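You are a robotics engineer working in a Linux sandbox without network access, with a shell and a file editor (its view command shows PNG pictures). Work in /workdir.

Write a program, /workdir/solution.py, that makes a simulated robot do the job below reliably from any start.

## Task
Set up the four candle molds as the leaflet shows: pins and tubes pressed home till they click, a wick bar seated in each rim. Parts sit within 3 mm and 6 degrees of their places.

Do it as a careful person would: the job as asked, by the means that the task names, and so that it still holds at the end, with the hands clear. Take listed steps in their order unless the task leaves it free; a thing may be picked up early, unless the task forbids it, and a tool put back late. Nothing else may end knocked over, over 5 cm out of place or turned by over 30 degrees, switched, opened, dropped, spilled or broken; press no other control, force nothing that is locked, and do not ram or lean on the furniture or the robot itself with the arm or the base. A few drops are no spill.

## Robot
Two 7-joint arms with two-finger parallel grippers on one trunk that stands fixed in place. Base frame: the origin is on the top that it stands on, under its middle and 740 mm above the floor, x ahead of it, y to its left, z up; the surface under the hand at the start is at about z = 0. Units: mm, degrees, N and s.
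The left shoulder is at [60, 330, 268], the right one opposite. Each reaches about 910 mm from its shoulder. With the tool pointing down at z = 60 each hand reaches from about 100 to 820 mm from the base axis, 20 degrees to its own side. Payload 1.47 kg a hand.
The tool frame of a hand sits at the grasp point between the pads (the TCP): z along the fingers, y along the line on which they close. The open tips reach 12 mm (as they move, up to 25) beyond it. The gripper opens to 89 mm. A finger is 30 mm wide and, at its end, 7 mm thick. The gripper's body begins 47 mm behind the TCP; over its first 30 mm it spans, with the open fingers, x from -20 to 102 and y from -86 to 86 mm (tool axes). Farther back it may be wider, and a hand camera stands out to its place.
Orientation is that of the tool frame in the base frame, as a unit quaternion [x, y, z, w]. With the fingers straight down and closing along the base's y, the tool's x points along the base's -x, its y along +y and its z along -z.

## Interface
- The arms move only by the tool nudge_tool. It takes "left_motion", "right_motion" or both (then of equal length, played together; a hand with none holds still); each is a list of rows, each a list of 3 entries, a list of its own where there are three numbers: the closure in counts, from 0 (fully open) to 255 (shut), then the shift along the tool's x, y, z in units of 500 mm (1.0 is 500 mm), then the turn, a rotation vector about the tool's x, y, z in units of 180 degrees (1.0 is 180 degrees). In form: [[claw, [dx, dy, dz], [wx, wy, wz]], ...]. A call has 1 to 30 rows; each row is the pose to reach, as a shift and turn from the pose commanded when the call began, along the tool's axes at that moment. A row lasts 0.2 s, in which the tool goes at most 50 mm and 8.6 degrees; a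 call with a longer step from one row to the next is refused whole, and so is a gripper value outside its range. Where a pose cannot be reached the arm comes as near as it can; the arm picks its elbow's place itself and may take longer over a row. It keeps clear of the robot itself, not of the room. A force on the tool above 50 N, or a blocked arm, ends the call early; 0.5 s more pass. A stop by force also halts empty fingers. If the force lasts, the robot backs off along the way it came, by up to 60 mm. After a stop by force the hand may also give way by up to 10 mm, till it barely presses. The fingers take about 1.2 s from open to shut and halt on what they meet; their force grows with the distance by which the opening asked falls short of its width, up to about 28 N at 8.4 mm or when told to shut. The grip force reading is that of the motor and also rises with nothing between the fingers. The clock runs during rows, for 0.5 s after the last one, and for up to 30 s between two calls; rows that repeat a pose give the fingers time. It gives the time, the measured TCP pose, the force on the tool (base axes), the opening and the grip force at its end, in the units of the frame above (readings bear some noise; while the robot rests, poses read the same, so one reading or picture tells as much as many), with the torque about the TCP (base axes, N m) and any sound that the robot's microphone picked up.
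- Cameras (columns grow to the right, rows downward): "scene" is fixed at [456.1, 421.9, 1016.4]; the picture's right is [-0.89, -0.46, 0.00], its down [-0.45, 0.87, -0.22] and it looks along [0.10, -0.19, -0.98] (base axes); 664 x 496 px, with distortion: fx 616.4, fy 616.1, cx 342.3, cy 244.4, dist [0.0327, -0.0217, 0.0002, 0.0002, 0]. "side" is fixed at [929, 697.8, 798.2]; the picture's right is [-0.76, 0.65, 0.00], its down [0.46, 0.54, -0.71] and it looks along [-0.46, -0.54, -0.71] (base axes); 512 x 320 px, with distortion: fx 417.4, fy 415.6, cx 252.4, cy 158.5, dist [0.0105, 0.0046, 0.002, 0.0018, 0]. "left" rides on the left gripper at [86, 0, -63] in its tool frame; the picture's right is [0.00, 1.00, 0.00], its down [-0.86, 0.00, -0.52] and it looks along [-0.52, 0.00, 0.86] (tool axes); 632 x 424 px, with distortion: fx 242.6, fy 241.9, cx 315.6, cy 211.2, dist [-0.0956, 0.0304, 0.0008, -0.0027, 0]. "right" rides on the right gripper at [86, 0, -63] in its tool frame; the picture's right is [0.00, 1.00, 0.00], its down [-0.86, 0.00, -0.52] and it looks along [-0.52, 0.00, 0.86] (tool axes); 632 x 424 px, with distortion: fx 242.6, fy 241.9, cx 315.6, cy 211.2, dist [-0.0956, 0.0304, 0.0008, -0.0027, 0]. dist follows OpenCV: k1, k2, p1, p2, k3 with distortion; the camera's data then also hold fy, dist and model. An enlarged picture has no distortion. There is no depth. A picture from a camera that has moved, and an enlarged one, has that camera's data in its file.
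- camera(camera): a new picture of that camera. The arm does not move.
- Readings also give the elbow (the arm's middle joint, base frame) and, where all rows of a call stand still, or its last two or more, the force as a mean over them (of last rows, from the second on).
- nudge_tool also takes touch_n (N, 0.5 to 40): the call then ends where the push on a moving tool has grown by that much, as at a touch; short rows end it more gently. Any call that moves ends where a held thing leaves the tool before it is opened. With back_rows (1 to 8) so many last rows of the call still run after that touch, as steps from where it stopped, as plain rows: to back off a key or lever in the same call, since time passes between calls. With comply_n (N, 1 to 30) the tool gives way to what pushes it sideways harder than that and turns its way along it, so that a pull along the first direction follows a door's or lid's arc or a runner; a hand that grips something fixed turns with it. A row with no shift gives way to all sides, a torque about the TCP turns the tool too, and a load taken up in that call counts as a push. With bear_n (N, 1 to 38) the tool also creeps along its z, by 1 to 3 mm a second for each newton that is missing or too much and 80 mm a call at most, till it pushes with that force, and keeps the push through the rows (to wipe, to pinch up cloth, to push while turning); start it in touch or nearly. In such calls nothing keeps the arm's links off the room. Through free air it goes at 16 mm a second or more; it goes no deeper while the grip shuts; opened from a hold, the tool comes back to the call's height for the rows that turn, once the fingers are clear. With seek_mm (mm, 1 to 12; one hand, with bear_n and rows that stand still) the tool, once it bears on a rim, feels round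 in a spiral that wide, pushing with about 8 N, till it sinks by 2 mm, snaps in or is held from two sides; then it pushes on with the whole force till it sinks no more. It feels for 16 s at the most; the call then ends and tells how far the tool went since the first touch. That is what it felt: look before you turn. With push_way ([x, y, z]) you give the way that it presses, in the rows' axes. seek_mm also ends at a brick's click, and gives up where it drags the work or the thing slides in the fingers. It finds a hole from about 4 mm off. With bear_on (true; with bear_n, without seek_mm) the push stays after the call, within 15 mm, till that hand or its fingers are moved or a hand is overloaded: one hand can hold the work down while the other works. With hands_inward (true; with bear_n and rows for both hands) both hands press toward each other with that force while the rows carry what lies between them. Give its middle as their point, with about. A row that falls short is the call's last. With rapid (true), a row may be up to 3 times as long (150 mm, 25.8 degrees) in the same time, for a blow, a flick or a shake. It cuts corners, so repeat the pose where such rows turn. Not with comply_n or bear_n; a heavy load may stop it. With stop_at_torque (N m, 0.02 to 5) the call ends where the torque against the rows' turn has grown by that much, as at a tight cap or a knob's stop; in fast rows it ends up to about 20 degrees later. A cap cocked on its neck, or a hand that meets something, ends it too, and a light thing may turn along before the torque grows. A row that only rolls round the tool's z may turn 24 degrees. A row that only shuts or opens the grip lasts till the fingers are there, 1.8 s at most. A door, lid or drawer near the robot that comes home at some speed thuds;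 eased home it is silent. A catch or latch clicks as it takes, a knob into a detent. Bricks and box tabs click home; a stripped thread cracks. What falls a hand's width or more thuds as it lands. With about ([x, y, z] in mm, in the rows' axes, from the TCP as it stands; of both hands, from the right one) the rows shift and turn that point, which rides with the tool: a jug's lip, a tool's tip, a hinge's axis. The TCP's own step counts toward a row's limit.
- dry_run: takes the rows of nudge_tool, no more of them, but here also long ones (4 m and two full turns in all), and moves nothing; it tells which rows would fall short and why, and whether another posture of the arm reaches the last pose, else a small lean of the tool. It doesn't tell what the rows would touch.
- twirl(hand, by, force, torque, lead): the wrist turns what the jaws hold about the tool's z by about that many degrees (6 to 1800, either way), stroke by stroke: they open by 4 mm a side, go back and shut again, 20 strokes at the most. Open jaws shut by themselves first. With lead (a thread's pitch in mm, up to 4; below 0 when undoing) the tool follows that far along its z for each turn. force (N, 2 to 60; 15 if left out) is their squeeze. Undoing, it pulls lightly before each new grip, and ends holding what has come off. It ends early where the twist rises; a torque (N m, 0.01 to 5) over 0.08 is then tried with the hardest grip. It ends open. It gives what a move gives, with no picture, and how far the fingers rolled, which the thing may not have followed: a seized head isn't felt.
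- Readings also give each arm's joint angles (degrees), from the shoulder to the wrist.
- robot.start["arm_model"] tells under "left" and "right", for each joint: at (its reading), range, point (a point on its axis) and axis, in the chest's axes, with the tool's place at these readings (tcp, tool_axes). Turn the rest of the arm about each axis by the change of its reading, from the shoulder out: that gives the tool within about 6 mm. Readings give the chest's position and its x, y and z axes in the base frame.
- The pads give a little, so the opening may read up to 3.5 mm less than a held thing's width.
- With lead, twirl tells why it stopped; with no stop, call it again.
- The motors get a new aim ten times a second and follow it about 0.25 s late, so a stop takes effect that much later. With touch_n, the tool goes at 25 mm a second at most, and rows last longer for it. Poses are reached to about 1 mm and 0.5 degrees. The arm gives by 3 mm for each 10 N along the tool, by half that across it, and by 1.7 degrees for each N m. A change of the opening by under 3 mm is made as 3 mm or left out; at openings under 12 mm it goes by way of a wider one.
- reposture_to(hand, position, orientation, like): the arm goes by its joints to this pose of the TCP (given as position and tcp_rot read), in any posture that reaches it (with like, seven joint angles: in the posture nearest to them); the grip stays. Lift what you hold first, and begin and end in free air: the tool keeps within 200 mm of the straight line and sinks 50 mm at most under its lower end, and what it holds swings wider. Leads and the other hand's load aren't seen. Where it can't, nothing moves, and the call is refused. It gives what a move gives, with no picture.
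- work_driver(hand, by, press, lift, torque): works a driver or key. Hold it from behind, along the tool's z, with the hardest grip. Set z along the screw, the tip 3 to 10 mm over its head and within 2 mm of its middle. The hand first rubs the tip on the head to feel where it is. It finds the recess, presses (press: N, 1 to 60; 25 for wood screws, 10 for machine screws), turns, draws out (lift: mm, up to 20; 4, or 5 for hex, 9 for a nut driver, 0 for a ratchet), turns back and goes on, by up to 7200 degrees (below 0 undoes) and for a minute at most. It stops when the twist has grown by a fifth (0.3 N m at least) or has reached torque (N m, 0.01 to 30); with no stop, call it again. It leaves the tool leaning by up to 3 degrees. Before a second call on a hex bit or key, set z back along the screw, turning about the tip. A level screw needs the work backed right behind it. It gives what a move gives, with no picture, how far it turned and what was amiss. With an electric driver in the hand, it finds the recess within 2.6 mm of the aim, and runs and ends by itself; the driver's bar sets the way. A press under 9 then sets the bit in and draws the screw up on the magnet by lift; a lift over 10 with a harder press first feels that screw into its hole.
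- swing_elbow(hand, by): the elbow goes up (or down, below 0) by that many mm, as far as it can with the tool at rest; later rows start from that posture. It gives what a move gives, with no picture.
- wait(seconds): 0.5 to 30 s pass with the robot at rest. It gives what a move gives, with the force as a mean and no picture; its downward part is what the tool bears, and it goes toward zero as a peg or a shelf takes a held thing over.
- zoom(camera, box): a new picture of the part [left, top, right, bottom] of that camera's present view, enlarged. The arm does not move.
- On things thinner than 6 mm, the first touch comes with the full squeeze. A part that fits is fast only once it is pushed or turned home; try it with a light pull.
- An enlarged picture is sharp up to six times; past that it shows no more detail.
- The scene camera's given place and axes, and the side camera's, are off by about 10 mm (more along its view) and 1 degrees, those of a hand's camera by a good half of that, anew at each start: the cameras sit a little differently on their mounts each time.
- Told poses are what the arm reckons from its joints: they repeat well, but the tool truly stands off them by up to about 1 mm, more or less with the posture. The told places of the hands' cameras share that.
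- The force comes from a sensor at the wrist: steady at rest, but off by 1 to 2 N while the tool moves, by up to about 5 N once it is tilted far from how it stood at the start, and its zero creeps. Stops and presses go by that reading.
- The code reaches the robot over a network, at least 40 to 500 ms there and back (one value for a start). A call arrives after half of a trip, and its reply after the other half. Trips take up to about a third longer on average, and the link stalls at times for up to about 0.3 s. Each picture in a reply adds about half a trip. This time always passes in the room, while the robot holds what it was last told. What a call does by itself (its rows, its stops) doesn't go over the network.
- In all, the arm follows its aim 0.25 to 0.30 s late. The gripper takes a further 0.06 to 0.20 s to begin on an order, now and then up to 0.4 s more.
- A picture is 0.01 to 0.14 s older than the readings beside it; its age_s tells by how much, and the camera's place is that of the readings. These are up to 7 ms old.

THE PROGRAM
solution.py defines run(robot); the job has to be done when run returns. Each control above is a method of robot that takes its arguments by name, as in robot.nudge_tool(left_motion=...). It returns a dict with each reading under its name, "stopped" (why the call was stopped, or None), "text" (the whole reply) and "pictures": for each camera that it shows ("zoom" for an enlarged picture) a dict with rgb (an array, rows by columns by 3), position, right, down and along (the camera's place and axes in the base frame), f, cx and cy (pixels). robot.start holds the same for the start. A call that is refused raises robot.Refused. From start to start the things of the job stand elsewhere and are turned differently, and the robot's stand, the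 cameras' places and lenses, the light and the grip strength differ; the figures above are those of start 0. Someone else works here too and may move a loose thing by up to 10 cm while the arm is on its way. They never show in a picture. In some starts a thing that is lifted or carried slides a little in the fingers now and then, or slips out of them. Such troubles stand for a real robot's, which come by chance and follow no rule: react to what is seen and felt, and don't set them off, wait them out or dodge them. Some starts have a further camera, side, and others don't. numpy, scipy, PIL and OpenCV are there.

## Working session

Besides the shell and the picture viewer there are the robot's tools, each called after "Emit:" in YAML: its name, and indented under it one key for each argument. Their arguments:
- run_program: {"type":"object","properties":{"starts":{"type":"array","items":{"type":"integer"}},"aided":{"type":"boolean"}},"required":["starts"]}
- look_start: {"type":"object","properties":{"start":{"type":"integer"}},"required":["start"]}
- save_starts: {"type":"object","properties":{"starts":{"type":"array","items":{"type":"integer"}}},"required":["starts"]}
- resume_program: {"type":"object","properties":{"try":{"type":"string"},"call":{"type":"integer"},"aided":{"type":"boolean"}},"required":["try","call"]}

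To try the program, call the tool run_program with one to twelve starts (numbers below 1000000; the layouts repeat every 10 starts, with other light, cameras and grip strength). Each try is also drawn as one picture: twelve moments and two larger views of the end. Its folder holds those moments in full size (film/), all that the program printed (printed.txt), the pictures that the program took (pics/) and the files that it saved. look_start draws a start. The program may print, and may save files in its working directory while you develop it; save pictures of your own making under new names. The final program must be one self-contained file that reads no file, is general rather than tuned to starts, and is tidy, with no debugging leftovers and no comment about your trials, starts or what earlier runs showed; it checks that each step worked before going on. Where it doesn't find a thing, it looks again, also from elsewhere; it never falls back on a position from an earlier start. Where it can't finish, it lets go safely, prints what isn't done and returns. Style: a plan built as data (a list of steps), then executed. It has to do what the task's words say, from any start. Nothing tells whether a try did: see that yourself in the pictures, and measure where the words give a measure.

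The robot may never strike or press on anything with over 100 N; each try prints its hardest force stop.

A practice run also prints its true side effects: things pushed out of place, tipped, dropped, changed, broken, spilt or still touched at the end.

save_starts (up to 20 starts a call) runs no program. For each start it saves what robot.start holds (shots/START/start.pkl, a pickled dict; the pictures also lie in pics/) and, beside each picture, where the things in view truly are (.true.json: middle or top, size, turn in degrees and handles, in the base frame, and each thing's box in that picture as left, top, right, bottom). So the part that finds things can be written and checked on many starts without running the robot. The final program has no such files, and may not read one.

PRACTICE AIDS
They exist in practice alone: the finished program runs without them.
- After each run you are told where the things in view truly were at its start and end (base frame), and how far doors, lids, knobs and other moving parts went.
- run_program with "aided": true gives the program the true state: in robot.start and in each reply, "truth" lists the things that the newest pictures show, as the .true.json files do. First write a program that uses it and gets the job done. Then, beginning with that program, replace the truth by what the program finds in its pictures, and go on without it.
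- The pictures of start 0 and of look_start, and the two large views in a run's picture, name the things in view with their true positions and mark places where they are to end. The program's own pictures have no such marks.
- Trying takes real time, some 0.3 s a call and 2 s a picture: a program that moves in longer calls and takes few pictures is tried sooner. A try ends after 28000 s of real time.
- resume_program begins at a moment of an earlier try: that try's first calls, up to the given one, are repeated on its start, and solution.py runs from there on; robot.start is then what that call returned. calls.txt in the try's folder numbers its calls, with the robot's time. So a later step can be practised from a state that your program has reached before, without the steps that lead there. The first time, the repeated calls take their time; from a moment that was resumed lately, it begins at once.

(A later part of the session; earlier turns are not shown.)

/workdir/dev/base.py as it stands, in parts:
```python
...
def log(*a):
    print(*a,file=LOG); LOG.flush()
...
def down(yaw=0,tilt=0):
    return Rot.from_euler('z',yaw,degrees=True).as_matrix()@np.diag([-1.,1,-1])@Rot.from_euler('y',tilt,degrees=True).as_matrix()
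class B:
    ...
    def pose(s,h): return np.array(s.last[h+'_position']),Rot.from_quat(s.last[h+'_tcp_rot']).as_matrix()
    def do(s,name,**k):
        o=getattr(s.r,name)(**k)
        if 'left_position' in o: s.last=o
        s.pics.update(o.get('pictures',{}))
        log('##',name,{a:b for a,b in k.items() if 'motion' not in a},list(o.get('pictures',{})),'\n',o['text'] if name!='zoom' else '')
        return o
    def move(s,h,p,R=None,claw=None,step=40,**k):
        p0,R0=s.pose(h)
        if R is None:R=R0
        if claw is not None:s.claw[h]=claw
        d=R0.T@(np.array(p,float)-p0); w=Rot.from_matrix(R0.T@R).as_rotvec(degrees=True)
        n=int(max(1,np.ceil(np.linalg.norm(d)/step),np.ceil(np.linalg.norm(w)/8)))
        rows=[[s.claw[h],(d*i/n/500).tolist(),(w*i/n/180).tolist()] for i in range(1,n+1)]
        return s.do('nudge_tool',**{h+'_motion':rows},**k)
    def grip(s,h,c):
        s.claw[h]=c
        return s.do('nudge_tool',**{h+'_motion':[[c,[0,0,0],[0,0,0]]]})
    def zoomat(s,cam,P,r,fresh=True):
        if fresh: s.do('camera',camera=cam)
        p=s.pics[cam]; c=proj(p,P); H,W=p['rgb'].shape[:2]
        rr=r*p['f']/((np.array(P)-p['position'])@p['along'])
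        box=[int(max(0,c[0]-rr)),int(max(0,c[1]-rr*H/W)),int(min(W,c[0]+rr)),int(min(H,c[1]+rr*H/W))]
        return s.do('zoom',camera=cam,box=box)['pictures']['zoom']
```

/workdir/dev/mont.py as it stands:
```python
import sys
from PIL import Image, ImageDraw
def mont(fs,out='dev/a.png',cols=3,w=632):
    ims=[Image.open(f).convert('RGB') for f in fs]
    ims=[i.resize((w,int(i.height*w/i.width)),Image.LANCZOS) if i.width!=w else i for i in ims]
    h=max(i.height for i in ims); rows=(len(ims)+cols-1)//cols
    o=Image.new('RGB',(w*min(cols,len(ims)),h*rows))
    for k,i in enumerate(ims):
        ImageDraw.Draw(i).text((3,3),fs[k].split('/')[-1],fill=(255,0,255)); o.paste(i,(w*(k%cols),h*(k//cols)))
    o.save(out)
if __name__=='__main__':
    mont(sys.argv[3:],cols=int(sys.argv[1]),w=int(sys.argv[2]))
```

```bash
cd /workdir; cat > dev/kin.py <<'E'
import numpy as np
from scipy.spatial.transform import Rotation as Rot
SH={'left':np.array([60.,330,268]),'right':np.array([60.,-330,268])}
SG={'left':np.array([-1.,1,-1,1,-1,1,-1]),'right':np.ones(7)}
LO=np.array([-175.,-116,-175,-3,-175,-95,-175]); HI=np.array([175.,118,175,181,175,178,175])
OFF=np.array([[0,0,0],[0,0,0],[52.5,0,293],[0,0,0],[-77.5,0,342.5],[-76,0,97],[0,0,149.8]])
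def rz(a):
    c,s=np.cos(a),np.sin(a); o=np.zeros(np.shape(a)+(3,3)); o[...,0,0]=c;o[...,0,1]=-s;o[...,1,0]=s;o[...,1,1]=c;o[...,2,2]=1; return o
def ry(a):
    c,s=np.cos(a),np.sin(a); o=np.zeros(np.shape(a)+(3,3)); o[...,0,0]=c;o[...,0,2]=s;o[...,2,0]=-s;o[...,2,2]=c;o[...,1,1]=1; return o
FLIP=np.diag([-1.,-1,1])
def frames(h,q):
    a=np.radians(np.asarray(q,float))*SG[h]
    R=np.broadcast_to(np.eye(3),a.shape[:-1]+(3,3)); p=np.broadcast_to(SH[h],a.shape[:-1]+(3,))
    Ps,Rs=[],[]
    for j in range(7):
        R=R@(rz if j%2==0 else ry)(a[...,j]); Ps.append(p); Rs.append(R); p=p+R@OFF[j]
    Ps.append(p); Rs.append(R@FLIP)
    return np.stack(Ps,-2),np.stack(Rs,-3)
def fk(h,q):
    P,R=frames(h,q); return P[...,7,:],R[...,7,:,:]
def jac(h,q):
    P,R=frames(h,q)
    ax=np.stack([R[...,j,:,2 if j%2==0 else 1]*SG[h][j] for j in range(7)],-2)
    return np.concatenate([np.cross(ax,P[...,7:8,:]-P[...,:7,:]),ax],-1).swapaxes(-1,-2),P[...,7,:],R[...,7,:,:]
def track(h,q,p1,R1,n=20,W=None):
    q=np.array(q,float); p0,R0=fk(h,q); w=Rot.from_matrix(R1@R0.T).as_rotvec()
    W=np.ones(7) if W is None else W
    for i in range(1,n+1):
        pt=p0+(p1-p0)*i/n; Rt=Rot.from_rotvec(w*i/n).as_matrix()@R0
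        for k in range(3):
            J,p,R=jac(h,q); e=np.r_[pt-p,Rot.from_matrix(Rt@R.T).as_rotvec()]
            q=q+np.degrees(W*(np.linalg.pinv(J*W)@e))
    return q
def ik(h,p,R,q7=np.arange(-172,173,4.)):
    a7=np.radians(q7)*SG[h][6]
    R6=R@FLIP@rz(-a7); W=p-R[:,2]*OFF[6,2]-R6@OFF[5]-SH[h]
    d=np.linalg.norm(W,axis=1); l1=np.linalg.norm(OFF[2]); l2=np.linalg.norm(OFF[4])
    c=(d*d-l1*l1-l2*l2)/(2*l1*l2); ok=np.abs(c)<=1
    R6,W,d,c,a7=R6[ok],W[ok],d[ok],c[ok],a7[ok]
    a4=np.arccos(c)+np.arctan2(OFF[2,0],OFF[2,2])-np.arctan2(OFF[4,0],OFF[4,2])
    v=OFF[2]+ry(a4)@OFF[4]; th=np.arctan2(v[:,0],v[:,2]); n=W/d[:,None]; b=a4-th
    y6=R6[:,:,1]; yn=(y6*n).sum(1); e1=y6-yn[:,None]*n; m=np.linalg.norm(e1,axis=1)+1e-9; e1/=m[:,None]; e2=np.cross(n,e1)
    cs=-np.cos(b)*yn/(np.sin(b)*m); out=[]
    for s in (1,-1):
        ok=np.abs(cs)<=1; sn=s*np.sqrt(np.clip(1-cs*cs,0,1))
        x=cs[:,None]*e1+sn[:,None]*e2
        R3=np.stack([x,np.cross(n,x),n],-1)@ry(-th)
        M=(R3@ry(a4)).swapaxes(1,2)@R6
        a5=np.arctan2(-M[:,0,1],M[:,1,1]); a6=np.arctan2(-M[:,2,0],M[:,2,2])
        for t in (1,-1):
            a2=t*np.arccos(np.clip(R3[:,2,2],-1,1)); a1=np.arctan2(t*R3[:,1,2],t*R3[:,0,2]); a3=np.arctan2(t*R3[:,2,1],-t*R3[:,2,0])
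            q=np.degrees(np.stack([a1,a2,a3,a4,a5,a6,a7],1))*SG[h]
            out.append(q[ok&((q>=LO)&(q<=HI)).all(1)])
    return np.concatenate(out)
E
cat > dev/t1.py <<'E'
import re,sys; sys.path.insert(0,'dev')
from kin import *
np.set_printoptions(precision=1,suppress=True,linewidth=150)
t=open('runs/004_start0/log.txt').read()
g=lambda k:[np.array(eval(x)) for x in re.findall(k+r': (\[.*?\])',t)]
P,Q,J=g('left_position'),g('left_tcp_rot'),g('left_joint angles')
q=[-74.3, -17.9, 54.0, 121.9, 15.3, 69.4, 152.7]
for p,r,j in zip(P,Q,J):
    R=Rot.from_quat(r).as_matrix()
    print(p,fk('left',j)[0],'\n ',j,'\n ',track('left',q,p,R)); q=j
    s=ik('left',p,R); print(len(s),np.abs(fk('left',s)[0]-p).max(),np.abs(fk('left',s)[1]-R).max())
E
python3 dev/t1.py; grep -v '^left_\|^right_\|^chest\|^ t:\|^##\|^ *$' runs/004_start0/log.txt
```

```text
[419.9 299.7 120.3] [414.2 339.5 128.8] 
  [-60.2 -25.2  65.2 146.7  30.6  48.7 161.2] 
  [-58.6 -23.8  70.2 145.9  30.9  47.1 167.5]
116 116.05217378236578 4.186100962673989e-09
[470.6 180.2  99.9] [470.9 237.3 118.6] 
  [-80.4 -35.7  96.6 131.   45.9  54.4 167.2] 
  [-87.9 -17.3 111.4 132.6  24.3  43.4 186.6]
96 122.73963977392006 1.0400526704658927e-08
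[469.9 196.9 116.1] [475.9 215.4 124.5] 
  [-84.1 -29.4 104.2 125.6  16.2  56.5 115.8] 
  [-82.9 -32.  105.8 125.1  19.4  56.8 116.7]
93 124.39524816604845 5.615516794621467e-09
[470.  197.  116.1] [476.2 215.8 124.9] 
  [-84.1 -29.4 104.1 125.6  16.3  56.5 115.9] 
  [-83.7 -30.3 106.5 125.3  17.4  56.4 118. ]
95 124.41399425088034 5.5970086551559994e-09
left joints allow a turn about the tool's z of: [360.0, -30.0]
 taken
left joints allow a turn about the tool's z of: [360.0, -20.0]
 taken
left hand out of reach, approached as far as the arm can: row 11 (row 11: the arm would meet the other arm; short by 3.0 mm and 9.0 degrees)
left joints allow a turn about the tool's z of: [0.0, -30.0]
 taken
left hand out of reach, approached as far as the arm can: row 1 (row 1: the arm would meet the other arm; short by 40.0 mm and 5.0 degrees)
left joints allow a turn about the tool's z of: [0.0, -30.0]
 taken
```

```bash
cd /workdir; sed -i 's/\[52.5,0,293\],\[0,0,0\],\[-77.5,0,342.5\]/[52.5,0,293],[-77.5,0,342.5],[0,0,0]/; s/OFF\[4/OFF[3/g' dev/kin.py; python3 dev/t1.py
```

```text
[419.9 299.7 120.3] [420.  299.9 120.5] 
  [-60.2 -25.2  65.2 146.7  30.6  48.7 161.2] 
  [-61.  -25.8  66.  146.6  31.4  49.1 160.6]
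116 1.6487783085494812e-06 4.186100962673989e-09
[470.6 180.2  99.9] [470.3 179.9  99.8] 
  [-80.4 -35.7  96.6 131.   45.9  54.4 167.2] 
  [-84.8 -21.8 103.4 132.7  30.5  46.2 177.8]
96 4.651517599540966e-06 1.0400526704658927e-08
[469.9 196.9 116.1] [470.3 196.  116.2] 
  [-84.1 -29.4 104.2 125.6  16.2  56.5 115.8] 
  [-84.  -29.5 104.  125.7  16.3  56.6 115.8]
93 2.5236272733764054e-06 5.615516794621467e-09
[470.  197.  116.1] [470.6 196.3 116.5] 
  [-84.1 -29.4 104.1 125.6  16.3  56.5 115.9] 
  [-84.1 -29.4 104.1 125.7  16.2  56.6 115.9]
95 2.5055819605768193e-06 5.5970086551559994e-09
```

```bash
cd /workdir; cat dev/kin.py dev/base.py > solution.py; cat >> solution.py <<'E'
def goto(b,h,p,R):
    s=ik(h,np.array(p,float),R); q=np.array(b.last[h+'_joint angles'])
    P,_=frames(h,s); cost=np.abs(s-q).max(1)*.3-P[:,3,2]*.3+np.maximum(0,np.abs(s)-150).sum(1)*3
    k=s[np.argmin(cost)]; log('want',k)
    return b.do('reposture_to',hand=h,position=[float(x) for x in p],orientation=Rot.from_matrix(R).as_quat().tolist(),like=k.tolist())
def run(robot):
    b=B(robot)
    goto(b,'right',[350,-450,480],down(0))
    cam=b.pics['side']; p=np.array([640,340,330.])
    v=p+np.array([0,0,70])-cam['position']; v/=np.linalg.norm(v)
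    z=np.array([0,0,-1.]); z-=v*(z@v); z/=np.linalg.norm(z)
    R1=np.c_[np.cross(v,z),v,z]; R2=np.c_[v,np.cross(z,v),z]
    for R in (R1,R2):
        goto(b,'left',p,R)
        b.zoomat('side',p-z*110,220)
        b.zoomat('side',p-z*30,120,False)
    for c in (128,255):
        b.grip('left',c)
        b.zoomat('side',p-z*30,120)
        b.do('camera',camera='left')
    b.do('camera',camera='scene')
    b.do('dry_run',left_motion=[[0,[0,0,.1],[0,0,0]],[0,[0,0,1],[0,0,0]]])
    for c in (240,200,160,100,50,0): b.grip('left',c)
E
```

```text
(no output)
```

Emit:
run_program:
  starts: [0]

```text
start 0: the program ran to its end; ended at 25 s after 25 calls; force stops 0; side effects: none; picture: runs/005_start0/film.png
truly, at the start (base frame, mm): wick bar middle [351.0, 257.0, 15.0], turned 41.0 degrees; wick bar middle [247.0, 325.0, 15.0], turned 56.0 degrees; wick bar middle [410.0, 373.0, 9.0], turned -16.0 degrees; wick bar middle [283.0, 155.0, 15.0], turned -155.0 degrees; wick pin middle [335.0, 118.0, 66.0], turned -180.0 degrees; short mold tube middle [487.0, 287.0, 31.0], turned 106.0 degrees; wick pin middle [295.0, 118.0, 66.0], turned 180.0 degrees; tall mold tube middle [833.0, 58.0, 31.0], turned -90.0 degrees; wick pin middle [255.0, 118.0, 66.0], turned -180.0 degrees; tall mold tube middle [825.0, 187.0, 31.0], turned 20.0 degrees; wick pin middle [215.0, 118.0, 66.0], turned 180.0 degrees; short mold tube middle [708.0, 258.0, 31.0], turned -167.0 degrees; candle mold leaflet middle [544.0, -103.0, 133.0], turned -174.0 degrees; mold rack middle [550.0, 152.0, 22.0], turned 180.0 degrees; work board middle [550.0, 202.0, 17.0], turned 180.0 degrees
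truly, at the end (base frame, mm): wick bar middle [351.0, 257.0, 15.0], turned 41.0 degrees; wick bar middle [247.0, 325.0, 15.0], turned 56.0 degrees; wick bar middle [410.0, 373.0, 9.0], turned -16.0 degrees; wick bar middle [283.0, 155.0, 15.0], turned -155.0 degrees; wick pin middle [335.0, 118.0, 66.0], turned -180.0 degrees; short mold tube middle [487.0, 287.0, 31.0], turned 106.0 degrees; wick pin middle [295.0, 118.0, 66.0], turned 180.0 degrees; tall mold tube middle [833.0, 58.0, 31.0], turned -90.0 degrees; wick pin middle [255.0, 118.0, 66.0], turned -180.0 degrees; tall mold tube middle [825.0, 187.0, 31.0], turned 20.0 degrees; wick pin middle [215.0, 118.0, 66.0], turned 180.0 degrees; short mold tube middle [708.0, 258.0, 31.0], turned -167.0 degrees; work board middle [550.0, 202.0, 17.0], turned 180.0 degrees; mold rack middle [550.0, 152.0, 22.0], turned 180.0 degrees
```

```bash
cd /workdir; grep -v '^left_[wpte]\|^right_\|^chest\|^ *$\|joints allow' runs/005_start0/log.txt | cut -c1-330 | awk '/^## nudge/{n++} !(n>=3 && /joint angles/)' | tr '\n' ' ' | sed 's/## /\n/g' | grep -v '^zoom\|^camera'; python3 dev/mont.py 3 660 runs/005_start0/pics/*zoom.png
```

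```text
want [  85.42355188  -58.70885421  -36.73079465   91.84382468  -43.36186745   131.89811355 -148.        ] 
reposture_to {'hand': 'right', 'position': [350.0, -450.0, 480.0], 'orientation': [0.0, 1.0, 0.0, 0.0], 'like': [85.42355187857335, -58.708854208512236, -36.73079464963099, 91.84382468225954, -43.36186744602901, 131.89811354554848, -148.0]} []   t: 2.3 left_gripper_width: 88.7 left_finger_force: 0.1 left_joint angles: [-74.3, -17.9, 54.0, 121.9, 15.3, 69.4, 152.7] want [-44.70264566   7.83759661  58.51533915 105.45635544 -50.90233644   60.49040684  -4.        ] 
reposture_to {'hand': 'left', 'position': [640.0, 340.0, 330.0], 'orientation': [0.8834722873479662, -0.31223187929195495, 0.11638191904690103, -0.32930718176336066], 'like': [-44.702645661228445, 7.837596611075275, 58.51533914506533, 105.45635543542272, -50.90233643788587, 60.49040684289375, -4.0]} []   t: 6.2 left_gripper_width: 88.7 left_finger_force: 0.1 left_joint angles: [-45.5, 8.0, 59.4, 105.5, -51.0, 60.5, -3.9] 
reposture_to {'hand': 'left', 'position': [640.0, 340.0, 330.0], 'orientation': [-0.40392796622417615, 0.845490524524098, 0.15056089715273577, 0.31514978548387085], 'like': [-24.25675184922078, 5.173357576124064, 36.05794241643603, 105.86968868352871, -47.094600673276524, 58.01322829932074, -96.00000000000001]} []   t: 9.8 left_gripper_width: 88.7 left_finger_force: 0.1 left_joint angles: [-28.6, 5.6, 40.8, 105.9, -48.0, 58.3, -95.6] 
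nudge_tool {} []   t: 12.3 left_mean force: [1.36, -0.5, -2.16] left_gripper_width: 44.0 left_finger_force: 0.1 left_joint angles: [-28.6, 5.6, 40.7, 105.9, -48.0, 58.3, -95.5] 
nudge_tool {} []   t: 14.8 left_mean force: [1.33, -0.52, -2.23] left_gripper_width: 0.0 left_finger_force: 22.1 left_joint angles: [-28.6, 5.5, 40.7, 105.8, -47.9, 58.4, -95.7] 
dry_run {} []   left hand would fall short: row 2 (row 2: the arm is stretched; short by 8.0 mm and 0.0 degrees; no clear posture reaches the last pose from here) 
nudge_tool {} []   t: 17.7 left_mean force: [1.33, -0.52, -2.22] left_gripper_width: 6.0 left_finger_force: 0.1 
nudge_tool {} []   t: 19.0 left_mean force: [1.32, -0.52, -2.22] left_gripper_width: 18.9 left_finger_force: 0.2 
nudge_tool {} []   t: 20.3 left_mean force: [1.32, -0.51, -2.23] left_gripper_width: 32.8 left_finger_force: 0.0 
nudge_tool {} []   t: 21.9 left_mean force: [1.32, -0.5, -2.22] left_gripper_width: 54.1 left_finger_force: 0.0 
nudge_tool {} []   t: 23.2 left_mean force: [1.32, -0.5, -2.22] left_gripper_width: 72.1 left_finger_force: 0.0 
nudge_tool {} []   t: 24.5 left_mean force: [1.31, -0.5, -2.23] left_gripper_width: 88.7 left_finger_force: 0.0 
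```

View /workdir/dev/a.png

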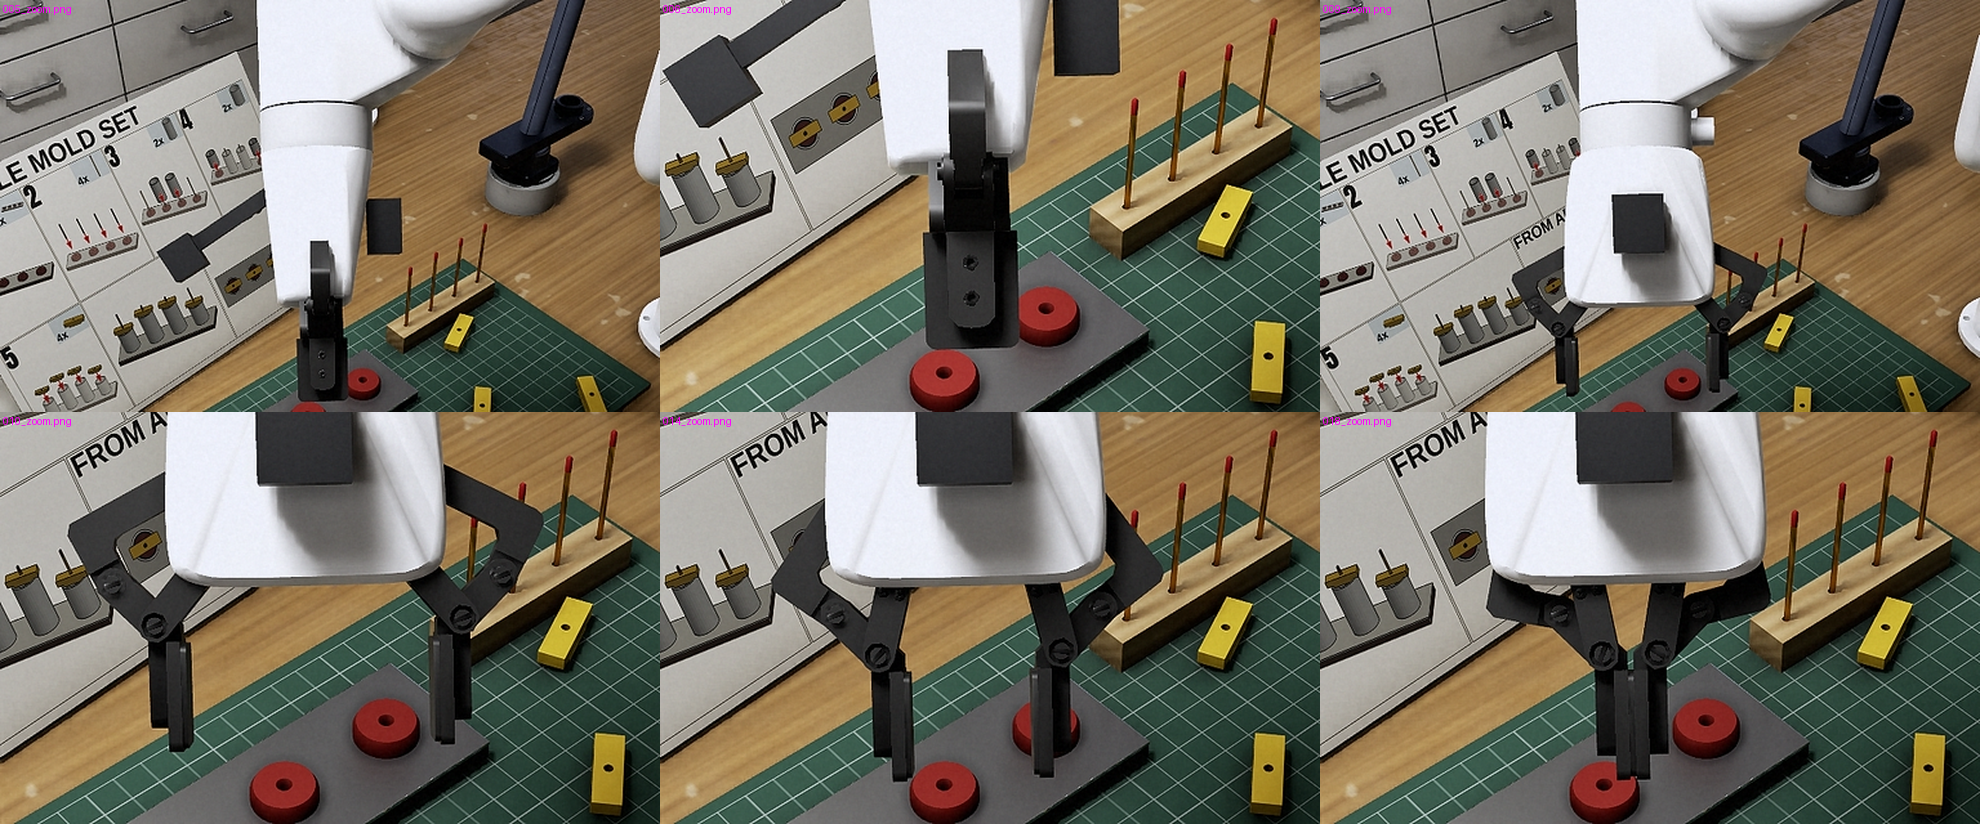

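```bash
cd /workdir; python3 - <<'E'
s=open('dev/base.py').read()
s=s.replace("""        log('##',name,{a:b for a,b in k.items() if 'motion' not in a},list(o.get('pictures',{})),'\\n',o['text'] if name!='zoom' else '')
""","""        s.n=getattr(s,'n',0)+1
        h=k.get('hand') or ('left' if 'left_motion' in k else 'right' if 'right_motion' in k else None)
        if h and 'left_position' in o:
            ex=[l for l in o['text'].split('\\n') if not l.startswith(('left_','right_','chest','t:','truth')) and 'joints allow' not in l]
            log(s.n,name,{a:b for a,b in k.items() if 'motion' not in a and a not in('hand','like','position','orientation')},o[h+'_position'],'F',o[h+'_wrist_force'],'w',o[h+'_gripper_width'],o[h+'_finger_force'],o['stopped'],ex,[a for a in o if a not in s.r.start])
        if o.get('pictures'): s.shots=getattr(s,'shots',[])+[(s.n,k.get('camera'),o['pictures'],{a:b for a,b in s.last.items() if a not in('pictures','text')},o.get('truth'))]
""")
s+='''
def goto(b,h,p,R):
    s=ik(h,np.array(p,float),R); q=np.array(b.last[h+'_joint angles'])
    P,_=frames(h,s); cost=np.abs(s-q).max(1)*.3-P[:,3,2]*.6+np.maximum(0,np.abs(s)-150).sum(1)*3
    k=s[np.argmin(cost)]
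    return b.do('reposture_to',hand=h,position=[float(x) for x in p],orientation=Rot.from_matrix(R).as_quat().tolist(),like=k.tolist())
def truth(b,name):
    o=b.do('camera',camera='side')
    for t in o['truth']:
        if name in t['name']: log('   T',t['name'],t['centre'],t['yaw'],t['tilt'],t['foot_top_z'])
'''
open('dev/base.py','w').write(s)
E
cat dev/kin.py dev/base.py > solution.py; cat >> solution.py <<'E'
def run(robot):
    b=B(robot); h='left'
    try:
        goto(b,'right',[250,-550,400],down(-60))
        for p,y,t in [([550,150,200],-90,0),([550,230,160],-90,-20),([550,100,160],-90,20),([600,152,150],-180,0),([500,152,150],-135,0),([520,152,170],-45,0),([540,152,120],-90,0)]:
            goto(b,h,p,down(y,t)); b.do('camera',camera=h)
        b.zoomat(h,[512,152,36],40,False)
        b.zoomat(h,[588,152,36],40,False)
        b.move(h,[335,118,190],down(-90),claw=170)
        b.zoomat(h,[335,118,110],40)
        b.move(h,[335,118,115])
        b.grip(h,255)
        b.zoomat(h,[335,118,80],70)
        b.move(h,[335,118,170],step=20)
        b.zoomat(h,[335,118,100],70)
        truth(b,'pin')
        b.move(h,[437.5,152,152],step=30)
        b.zoomat(h,[437.5,152,40],25)
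        b.move(h,[437.5,152,120],step=5,touch_n=3)
        b.zoomat(h,[437.5,152,40],25)
        for i in range(8):
            p=b.pose(h)[0]
            b.move(h,[437.5,152,p[2]-2-i*1.],step=2)
        truth(b,'pin')
        b.grip(h,170)
        b.move(h,[437.5,152,200])
        truth(b,'pin')
        b.zoomat('side',[437.5,152,80],100,False)
    finally:
        pickle.dump(b.shots,open('shots.pkl','wb'))
E
```

```text
(no output)
```

Emit:
run_program:
  starts: [0]
  aided: true

```text
start 0: the program ran to its end; ended at 50 s after 47 calls; force stops 0; side effects: none; picture: runs/006_start0/film.png
truly, at the start (base frame, mm): wick bar middle [351.0, 257.0, 15.0], turned 41.0 degrees; wick bar middle [247.0, 325.0, 15.0], turned 56.0 degrees; wick bar middle [410.0, 373.0, 9.0], turned -16.0 degrees; wick bar middle [283.0, 155.0, 15.0], turned -155.0 degrees; wick pin middle [335.0, 118.0, 66.0], turned -180.0 degrees; short mold tube middle [487.0, 287.0, 31.0], turned 106.0 degrees; wick pin middle [295.0, 118.0, 66.0], turned 180.0 degrees; tall mold tube middle [833.0, 58.0, 31.0], turned -90.0 degrees; wick pin middle [255.0, 118.0, 66.0], turned -180.0 degrees; tall mold tube middle [825.0, 187.0, 31.0], turned 20.0 degrees; wick pin middle [215.0, 118.0, 66.0], turned 180.0 degrees; short mold tube middle [708.0, 258.0, 31.0], turned -167.0 degrees; candle mold leaflet middle [544.0, -103.0, 133.0], turned -174.0 degrees; mold rack middle [550.0, 152.0, 22.0], turned 180.0 degrees; work board middle [550.0, 202.0, 17.0], turned 180.0 degrees
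truly, at the end (base frame, mm): wick bar middle [351.0, 257.0, 15.0], turned 41.0 degrees; wick bar middle [247.0, 325.0, 15.0], turned 56.0 degrees; wick bar middle [410.0, 373.0, 9.0], turned -16.0 degrees; wick bar middle [283.0, 155.0, 15.0], turned -154.0 degrees; wick pin middle [406.0, 216.0, 24.0], turned -146.0 degrees; short mold tube middle [487.0, 287.0, 31.0], turned 107.0 degrees; wick pin middle [295.0, 118.0, 66.0], turned -180.0 degrees; tall mold tube middle [833.0, 58.0, 31.0], turned -90.0 degrees; wick pin middle [255.0, 118.0, 66.0], turned -180.0 degrees; tall mold tube middle [825.0, 187.0, 31.0], turned 20.0 degrees; wick pin middle [215.0, 118.0, 66.0], turned -180.0 degrees; short mold tube middle [708.0, 258.0, 31.0], turned -167.0 degrees; mold rack middle [550.0, 152.0, 22.0], turned -180.0 degrees; work board middle [550.0, 202.0, 17.0], turned -180.0 degrees; candle mold leaflet middle [544.0, -103.0, 133.0], turned -174.0 degrees
```

```bash
cd /workdir; tail -n +9 runs/006_start0/log.txt | cut -c1-230; python3 dev/mont.py 4 480 runs/006_start0/pics/*zoom.png
```

```text
18 nudge_tool {} [335.3, 117.5, 192.1] F [0.0, 0.1, -0.1] w 29.6 0.0 None [] ["left joints allow a turn about the tool's z of"]
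21 nudge_tool {} [334.8, 118.8, 114.7] F [0.0, 0.1, 0.0] w 29.6 0.0 None [] ["left joints allow a turn about the tool's z of"]
22 nudge_tool {} [334.8, 118.8, 114.7] F [0.2, -0.2, 0.2] w 4.1 25.2 None [] ['left_mean force', 'right_mean force', "left joints allow a turn about the tool's z of"]
25 nudge_tool {} [334.8, 118.2, 169.7] F [-0.2, 0.2, 0.0] w 4.1 25.7 None [] ["left joints allow a turn about the tool's z of"]
   T wick pin [335.0, 117.0, 121.0] -180.0 2 [63.0, 178.0]
   T wick pin [295.0, 118.0, 66.0] -180.0 1 [8.0, 123.0]
   T wick pin [255.0, 118.0, 66.0] -180.0 1 [8.0, 123.0]
   T wick pin [215.0, 118.0, 66.0] -180.0 1 [8.0, 123.0]
29 nudge_tool {} [438.9, 152.3, 151.7] F [0.2, 0.0, 0.1] w 4.1 25.7 None [] ["left joints allow a turn about the tool's z of"]
32 nudge_tool {'touch_n': 3} [437.5, 151.8, 142.5] F [-0.1, 0.2, 0.5] w 4.1 25.0 stopped in row 4 (left hand): the force on the tool changed by as much as was asked; the commanded pose now lies on the row's line, as far along as t
35 nudge_tool {} [437.7, 151.5, 142.5] F [-0.3, 1.3, 4.1] w 4.1 25.2 None [] ["left joints allow a turn about the tool's z of"]
36 nudge_tool {} [438.0, 151.6, 142.5] F [-1.2, 0.9, 9.1] w 4.1 25.6 None [] ["left joints allow a turn about the tool's z of"]
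37 nudge_tool {} [438.9, 151.5, 142.6] F [-3.1, 1.0, 16.2] w 4.1 24.9 None [] ["left joints allow a turn about the tool's z of"]
38 nudge_tool {} [438.3, 151.1, 139.7] F [-2.4, 0.0, 18.2] w 3.6 25.9 None [] ["left joints allow a turn about the tool's z of"]
39 nudge_tool {} [438.1, 151.8, 134.5] F [-2.4, 0.2, 20.2] w 3.6 25.5 None [] ["left joints allow a turn about the tool's z of"]
40 nudge_tool {} [437.6, 152.4, 127.9] F [-2.4, -0.1, 20.7] w 3.6 25.1 None [] ["left joints allow a turn about the tool's z of"]
41 nudge_tool {} [437.2, 151.6, 118.5] F [-1.3, 0.0, 18.2] w 3.6 25.3 None [] ["left joints allow a turn about the tool's z of"]
42 nudge_tool {} [437.5, 152.5, 110.0] F [-2.0, 0.8, 20.2] w 3.6 26.1 None [] ["left joints allow a turn about the tool's z of"]
   T wick pin [438.0, 152.0, 94.0] -162.0 3 [36.0, 151.0]
   T wick pin [295.0, 118.0, 66.0] -180.0 1 [8.0, 123.0]
   T wick pin [255.0, 118.0, 66.0] -180.0 1 [8.0, 123.0]
   T wick pin [215.0, 118.0, 66.0] -180.0 1 [8.0, 123.0]
44 nudge_tool {} [437.4, 152.6, 110.0] F [0.1, -0.1, 0.1] w 29.9 0.1 None [] ['left_mean force', 'right_mean force', "left joints allow a turn about the tool's z of"]
45 nudge_tool {} [433.7, 153.3, 188.7] F [0.0, 0.2, -0.3] w 29.9 0.1 None [] ["left joints allow a turn about the tool's z of"]
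   T wick pin [406.0, 216.0, 24.0] -146.0 105 [7.0, 41.0]
   T wick pin [295.0, 118.0, 66.0] -180.0 1 [8.0, 123.0]
   T wick pin [255.0, 118.0, 66.0] -180.0 1 [8.0, 123.0]
   T wick pin [215.0, 118.0, 66.0] -180.0 1 [8.0, 123.0]
```

View /workdir/dev/a.png

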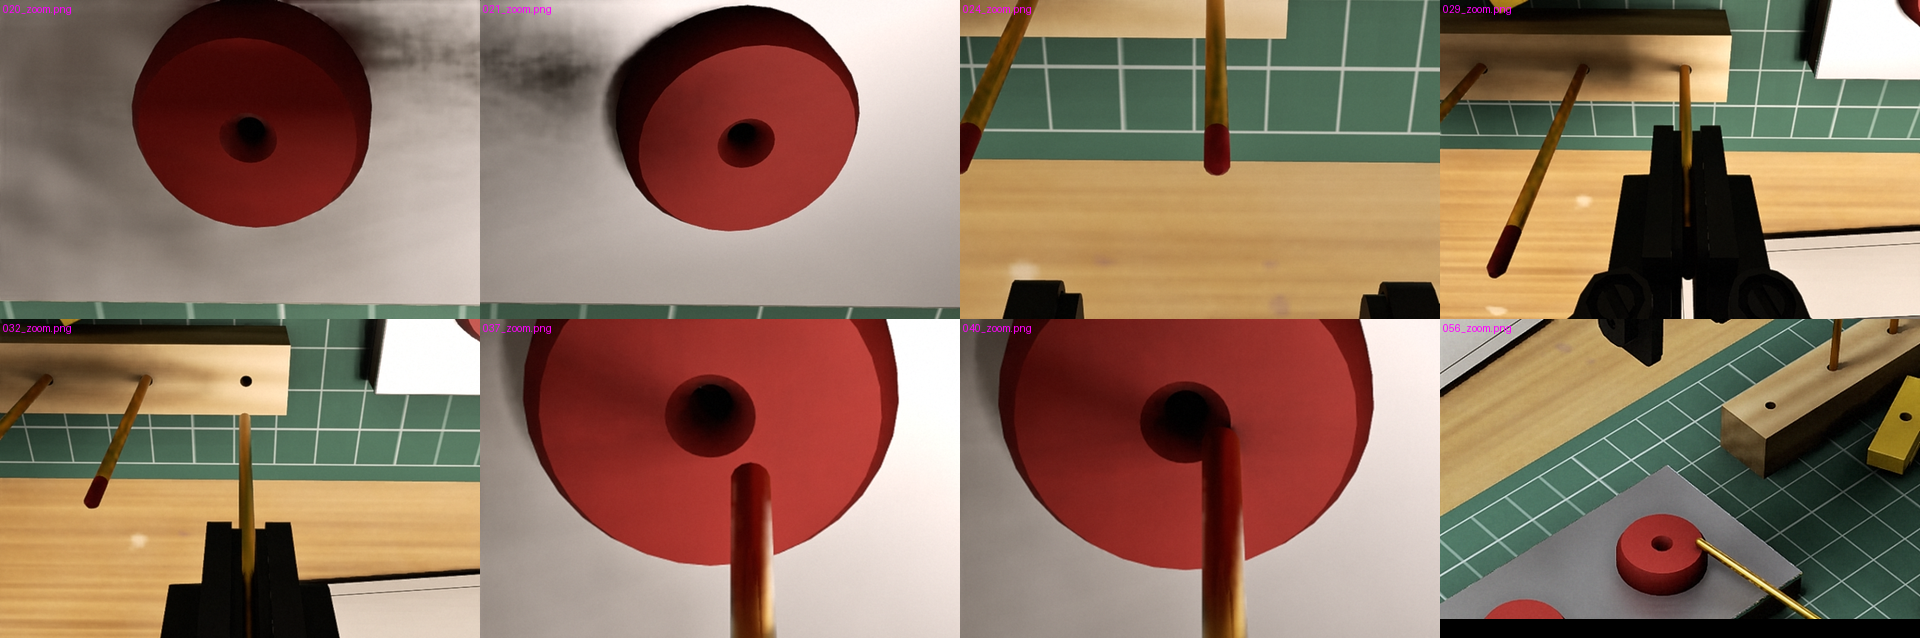

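```bash
cd /workdir; grep '^32 ' runs/006_start0/log.txt | cut -c90-900; cat > dev/ba0.py <<'E'
import pickle,sys,cv2,numpy as np
sys.path.insert(0,'dev')
from scipy.spatial.transform import Rotation as Rot
from scipy.optimize import least_squares
from scipy import ndimage as ni
np.set_printoptions(precision=2,suppress=True,linewidth=150)
S=pickle.load(open('runs/006_start0/shots.pkl','rb'))
for n,c,p,st,tr in S[:10]:
    p=list(p.values())[0]; R=Rot.from_quat(st['left_tcp_rot']).as_matrix(); t=np.array(st['left_position'])
    print(n,c,R.T@(p['position']-t),(R.T@np.c_[p['right'],p['down'],p['along']]).ravel()*100,p['f'],p['cx'],p['cy'],p['position'])
from PIL import Image
ims=[list(s[2].values())[0]['rgb'] for s in S[:6]]
Image.fromarray(np.vstack([np.hstack(ims[:3]),np.hstack(ims[3:])])).resize((1422,636),Image.LANCZOS).save('dev/a.png')
E
python3 dev/ba0.py
```

```text
in row 4 (left hand): the force on the tool changed by as much as was asked; the commanded pose now lies on the row's line, as far along as the tool got ["stopped in row 4 (left hand): the force on the tool changed by as much as was asked; the commanded pose now lies on the row's line, as far along as the tool got"] ["left joints allow a turn about the tool's z of", 'stopped in row 4 (left hand)']
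3 left [ 86.23  -0.07 -62.97] [ -0.13 -85.66 -51.61 100.    -0.15  -0.03  -0.06 -51.61  85.66] 242.6 315.6 211.2 [549.3 236.8 263.2]
5 left [ 85.87  -0.26 -62.66] [ -0.19 -85.6  -51.68 100.    -0.17  -0.11   0.01 -51.68  85.6 ] 242.6 315.6 211.2 [550.1 333.8 189.6]
7 left [ 86.25   0.   -62.63] [ -0.06 -85.56 -51.77 100.    -0.11   0.05  -0.1  -51.77  85.56] 242.6 315.6 211.2 [550.2 159.9 248.3]
9 left [ 86.05  -0.35 -62.86] [  0.03 -85.51 -51.82 100.     0.01   0.05  -0.04 -51.82  85.51] 242.6 315.6 211.2 [686.1 152.4 212.3]
11 left [ 86.24  -0.57 -61.93] [  0.06 -85.39 -52.03 100.     0.1   -0.04   0.1  -52.04  85.4 ] 242.6 315.6 211.2 [560.7 212.9 211.5]
13 left [ 86.31  -0.21 -62.53] [ -0.08 -85.52 -51.82 100.    -0.05  -0.1    0.05 -51.82  85.52] 242.6 315.6 211.2 [459.1 212.8 232.3]
15 left [ 86.29  -0.21 -62.88] [  0.14 -85.65 -51.62 100.     0.09   0.11  -0.05 -51.62  85.65] 242.6 315.6 211.2 [540.2 238.  181.8]
16 left [ 86.39  -0.41 -62.88] [  0.24 -85.64 -51.63 100.     0.17   0.16  -0.06 -51.63  85.64] 1304.0 540.3 225.7 [540.  238.1 181.8]
17 left [ 86.39  -0.41 -62.88] [  0.27 -85.64 -51.64 100.     0.19   0.18  -0.06 -51.64  85.64] 1285.1 -49.3 225.7 [540.  238.1 181.8]
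19 left [ 86.34   0.17 -62.57] [ -0.08 -85.61 -51.69 100.    -0.01  -0.11   0.09 -51.69  85.61] 242.6 315.6 211.2 [335.8 204.1 254.3]
```

View /workdir/dev/a.png

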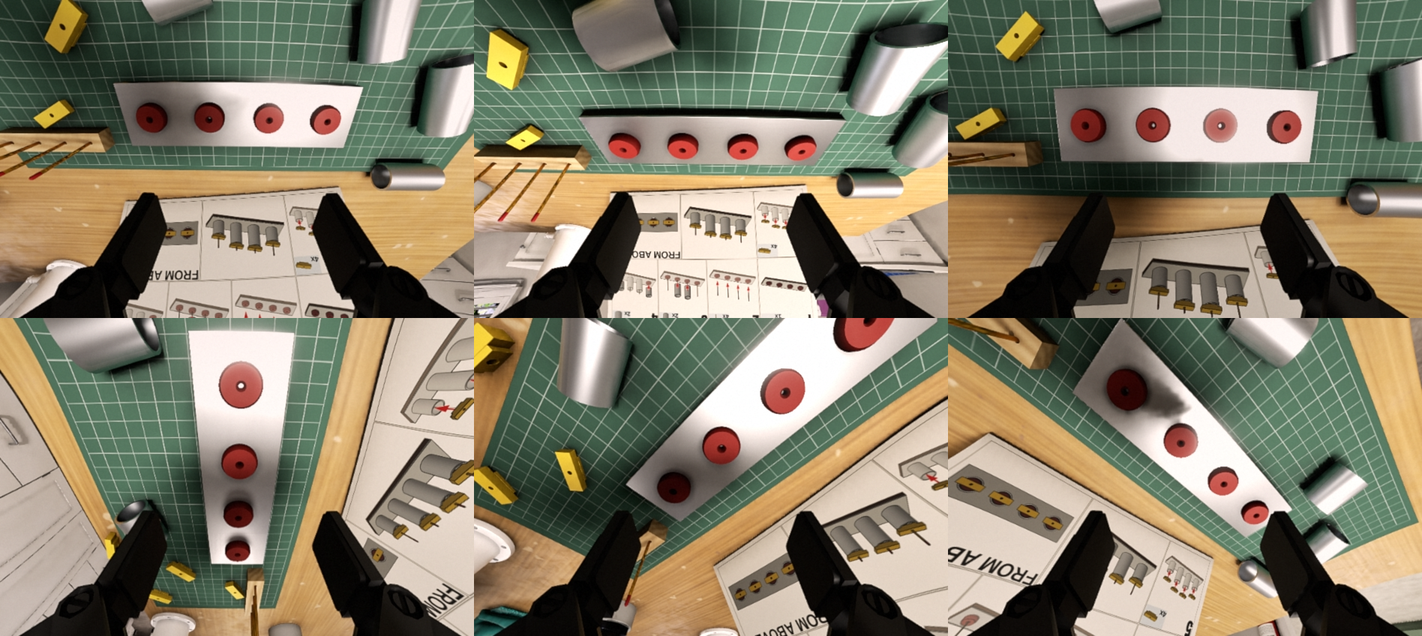

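```bash
cd /workdir; cat > dev/ovl.py <<'E'
import pickle,sys,cv2,json,numpy as np
sys.path.insert(0,'dev')
from kin import *
from PIL import Image
def proj(p,P):
    d=np.asarray(P,float)-p['position']
    x=(d@p['right'])/(d@p['along']); y=(d@p['down'])/(d@p['along'])
    if 'dist' in p:
        k1,k2,p1,p2,k3=p['dist']; r=x*x+y*y; g=1+k1*r+k2*r*r
        x,y=x*g+2*p1*x*y+p2*(r+2*x*x), y*g+p1*(r+2*y*y)+2*p2*x*y
    return np.stack([p['cx']+p['f']*x, p['cy']+p.get('fy',p['f'])*y],-1)
if __name__=='__main__':
  out=[]
  for i,cam in [(7,'scene'),(15,'scene'),(10,'scene'),(5,'side'),(15,'side'),(2,'side')]:
    s=pickle.load(open(f'shots/{i}/start.pkl','rb')); p=s['pictures'][cam]
    t=[t for t in json.load(open(f'shots/{i}/pics/000_{cam}.true.json'))['things'] if 'leaflet' in t['name']][0]
    im=p['rgb'].copy()
    a=np.radians(t['yaw']); u=np.array([np.cos(a),np.sin(a),0]); n=np.array([np.sin(a),-np.cos(a),0]); c=np.array(t['centre'])
    bot=c+n*96; bot[2]=0; top=c-n*39; top[2]=265; back=c-n*96; back[2]=0
    for A,B in((top,bot),(back,bot)):
        cv2.polylines(im,[proj(p,[A-u*210,A+u*210,B+u*210,B-u*210]).round().astype('i4')],True,(255,0,0) if A is top else (0,0,255),1)
    for h in SH:
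        P,_=frames(h,s[h+'_joint angles']); cv2.polylines(im,[proj(p,P).round().astype('i4')],False,(255,0,255),1)
    out.append(cv2.resize(im,(600,448 if cam=='scene' else 375),interpolation=cv2.INTER_AREA))
  Image.fromarray(np.vstack([np.hstack(out[:3]),np.hstack(out[3:])])).save('dev/a.png')
E
python3 dev/ovl.py
```

```text
(no output)
```

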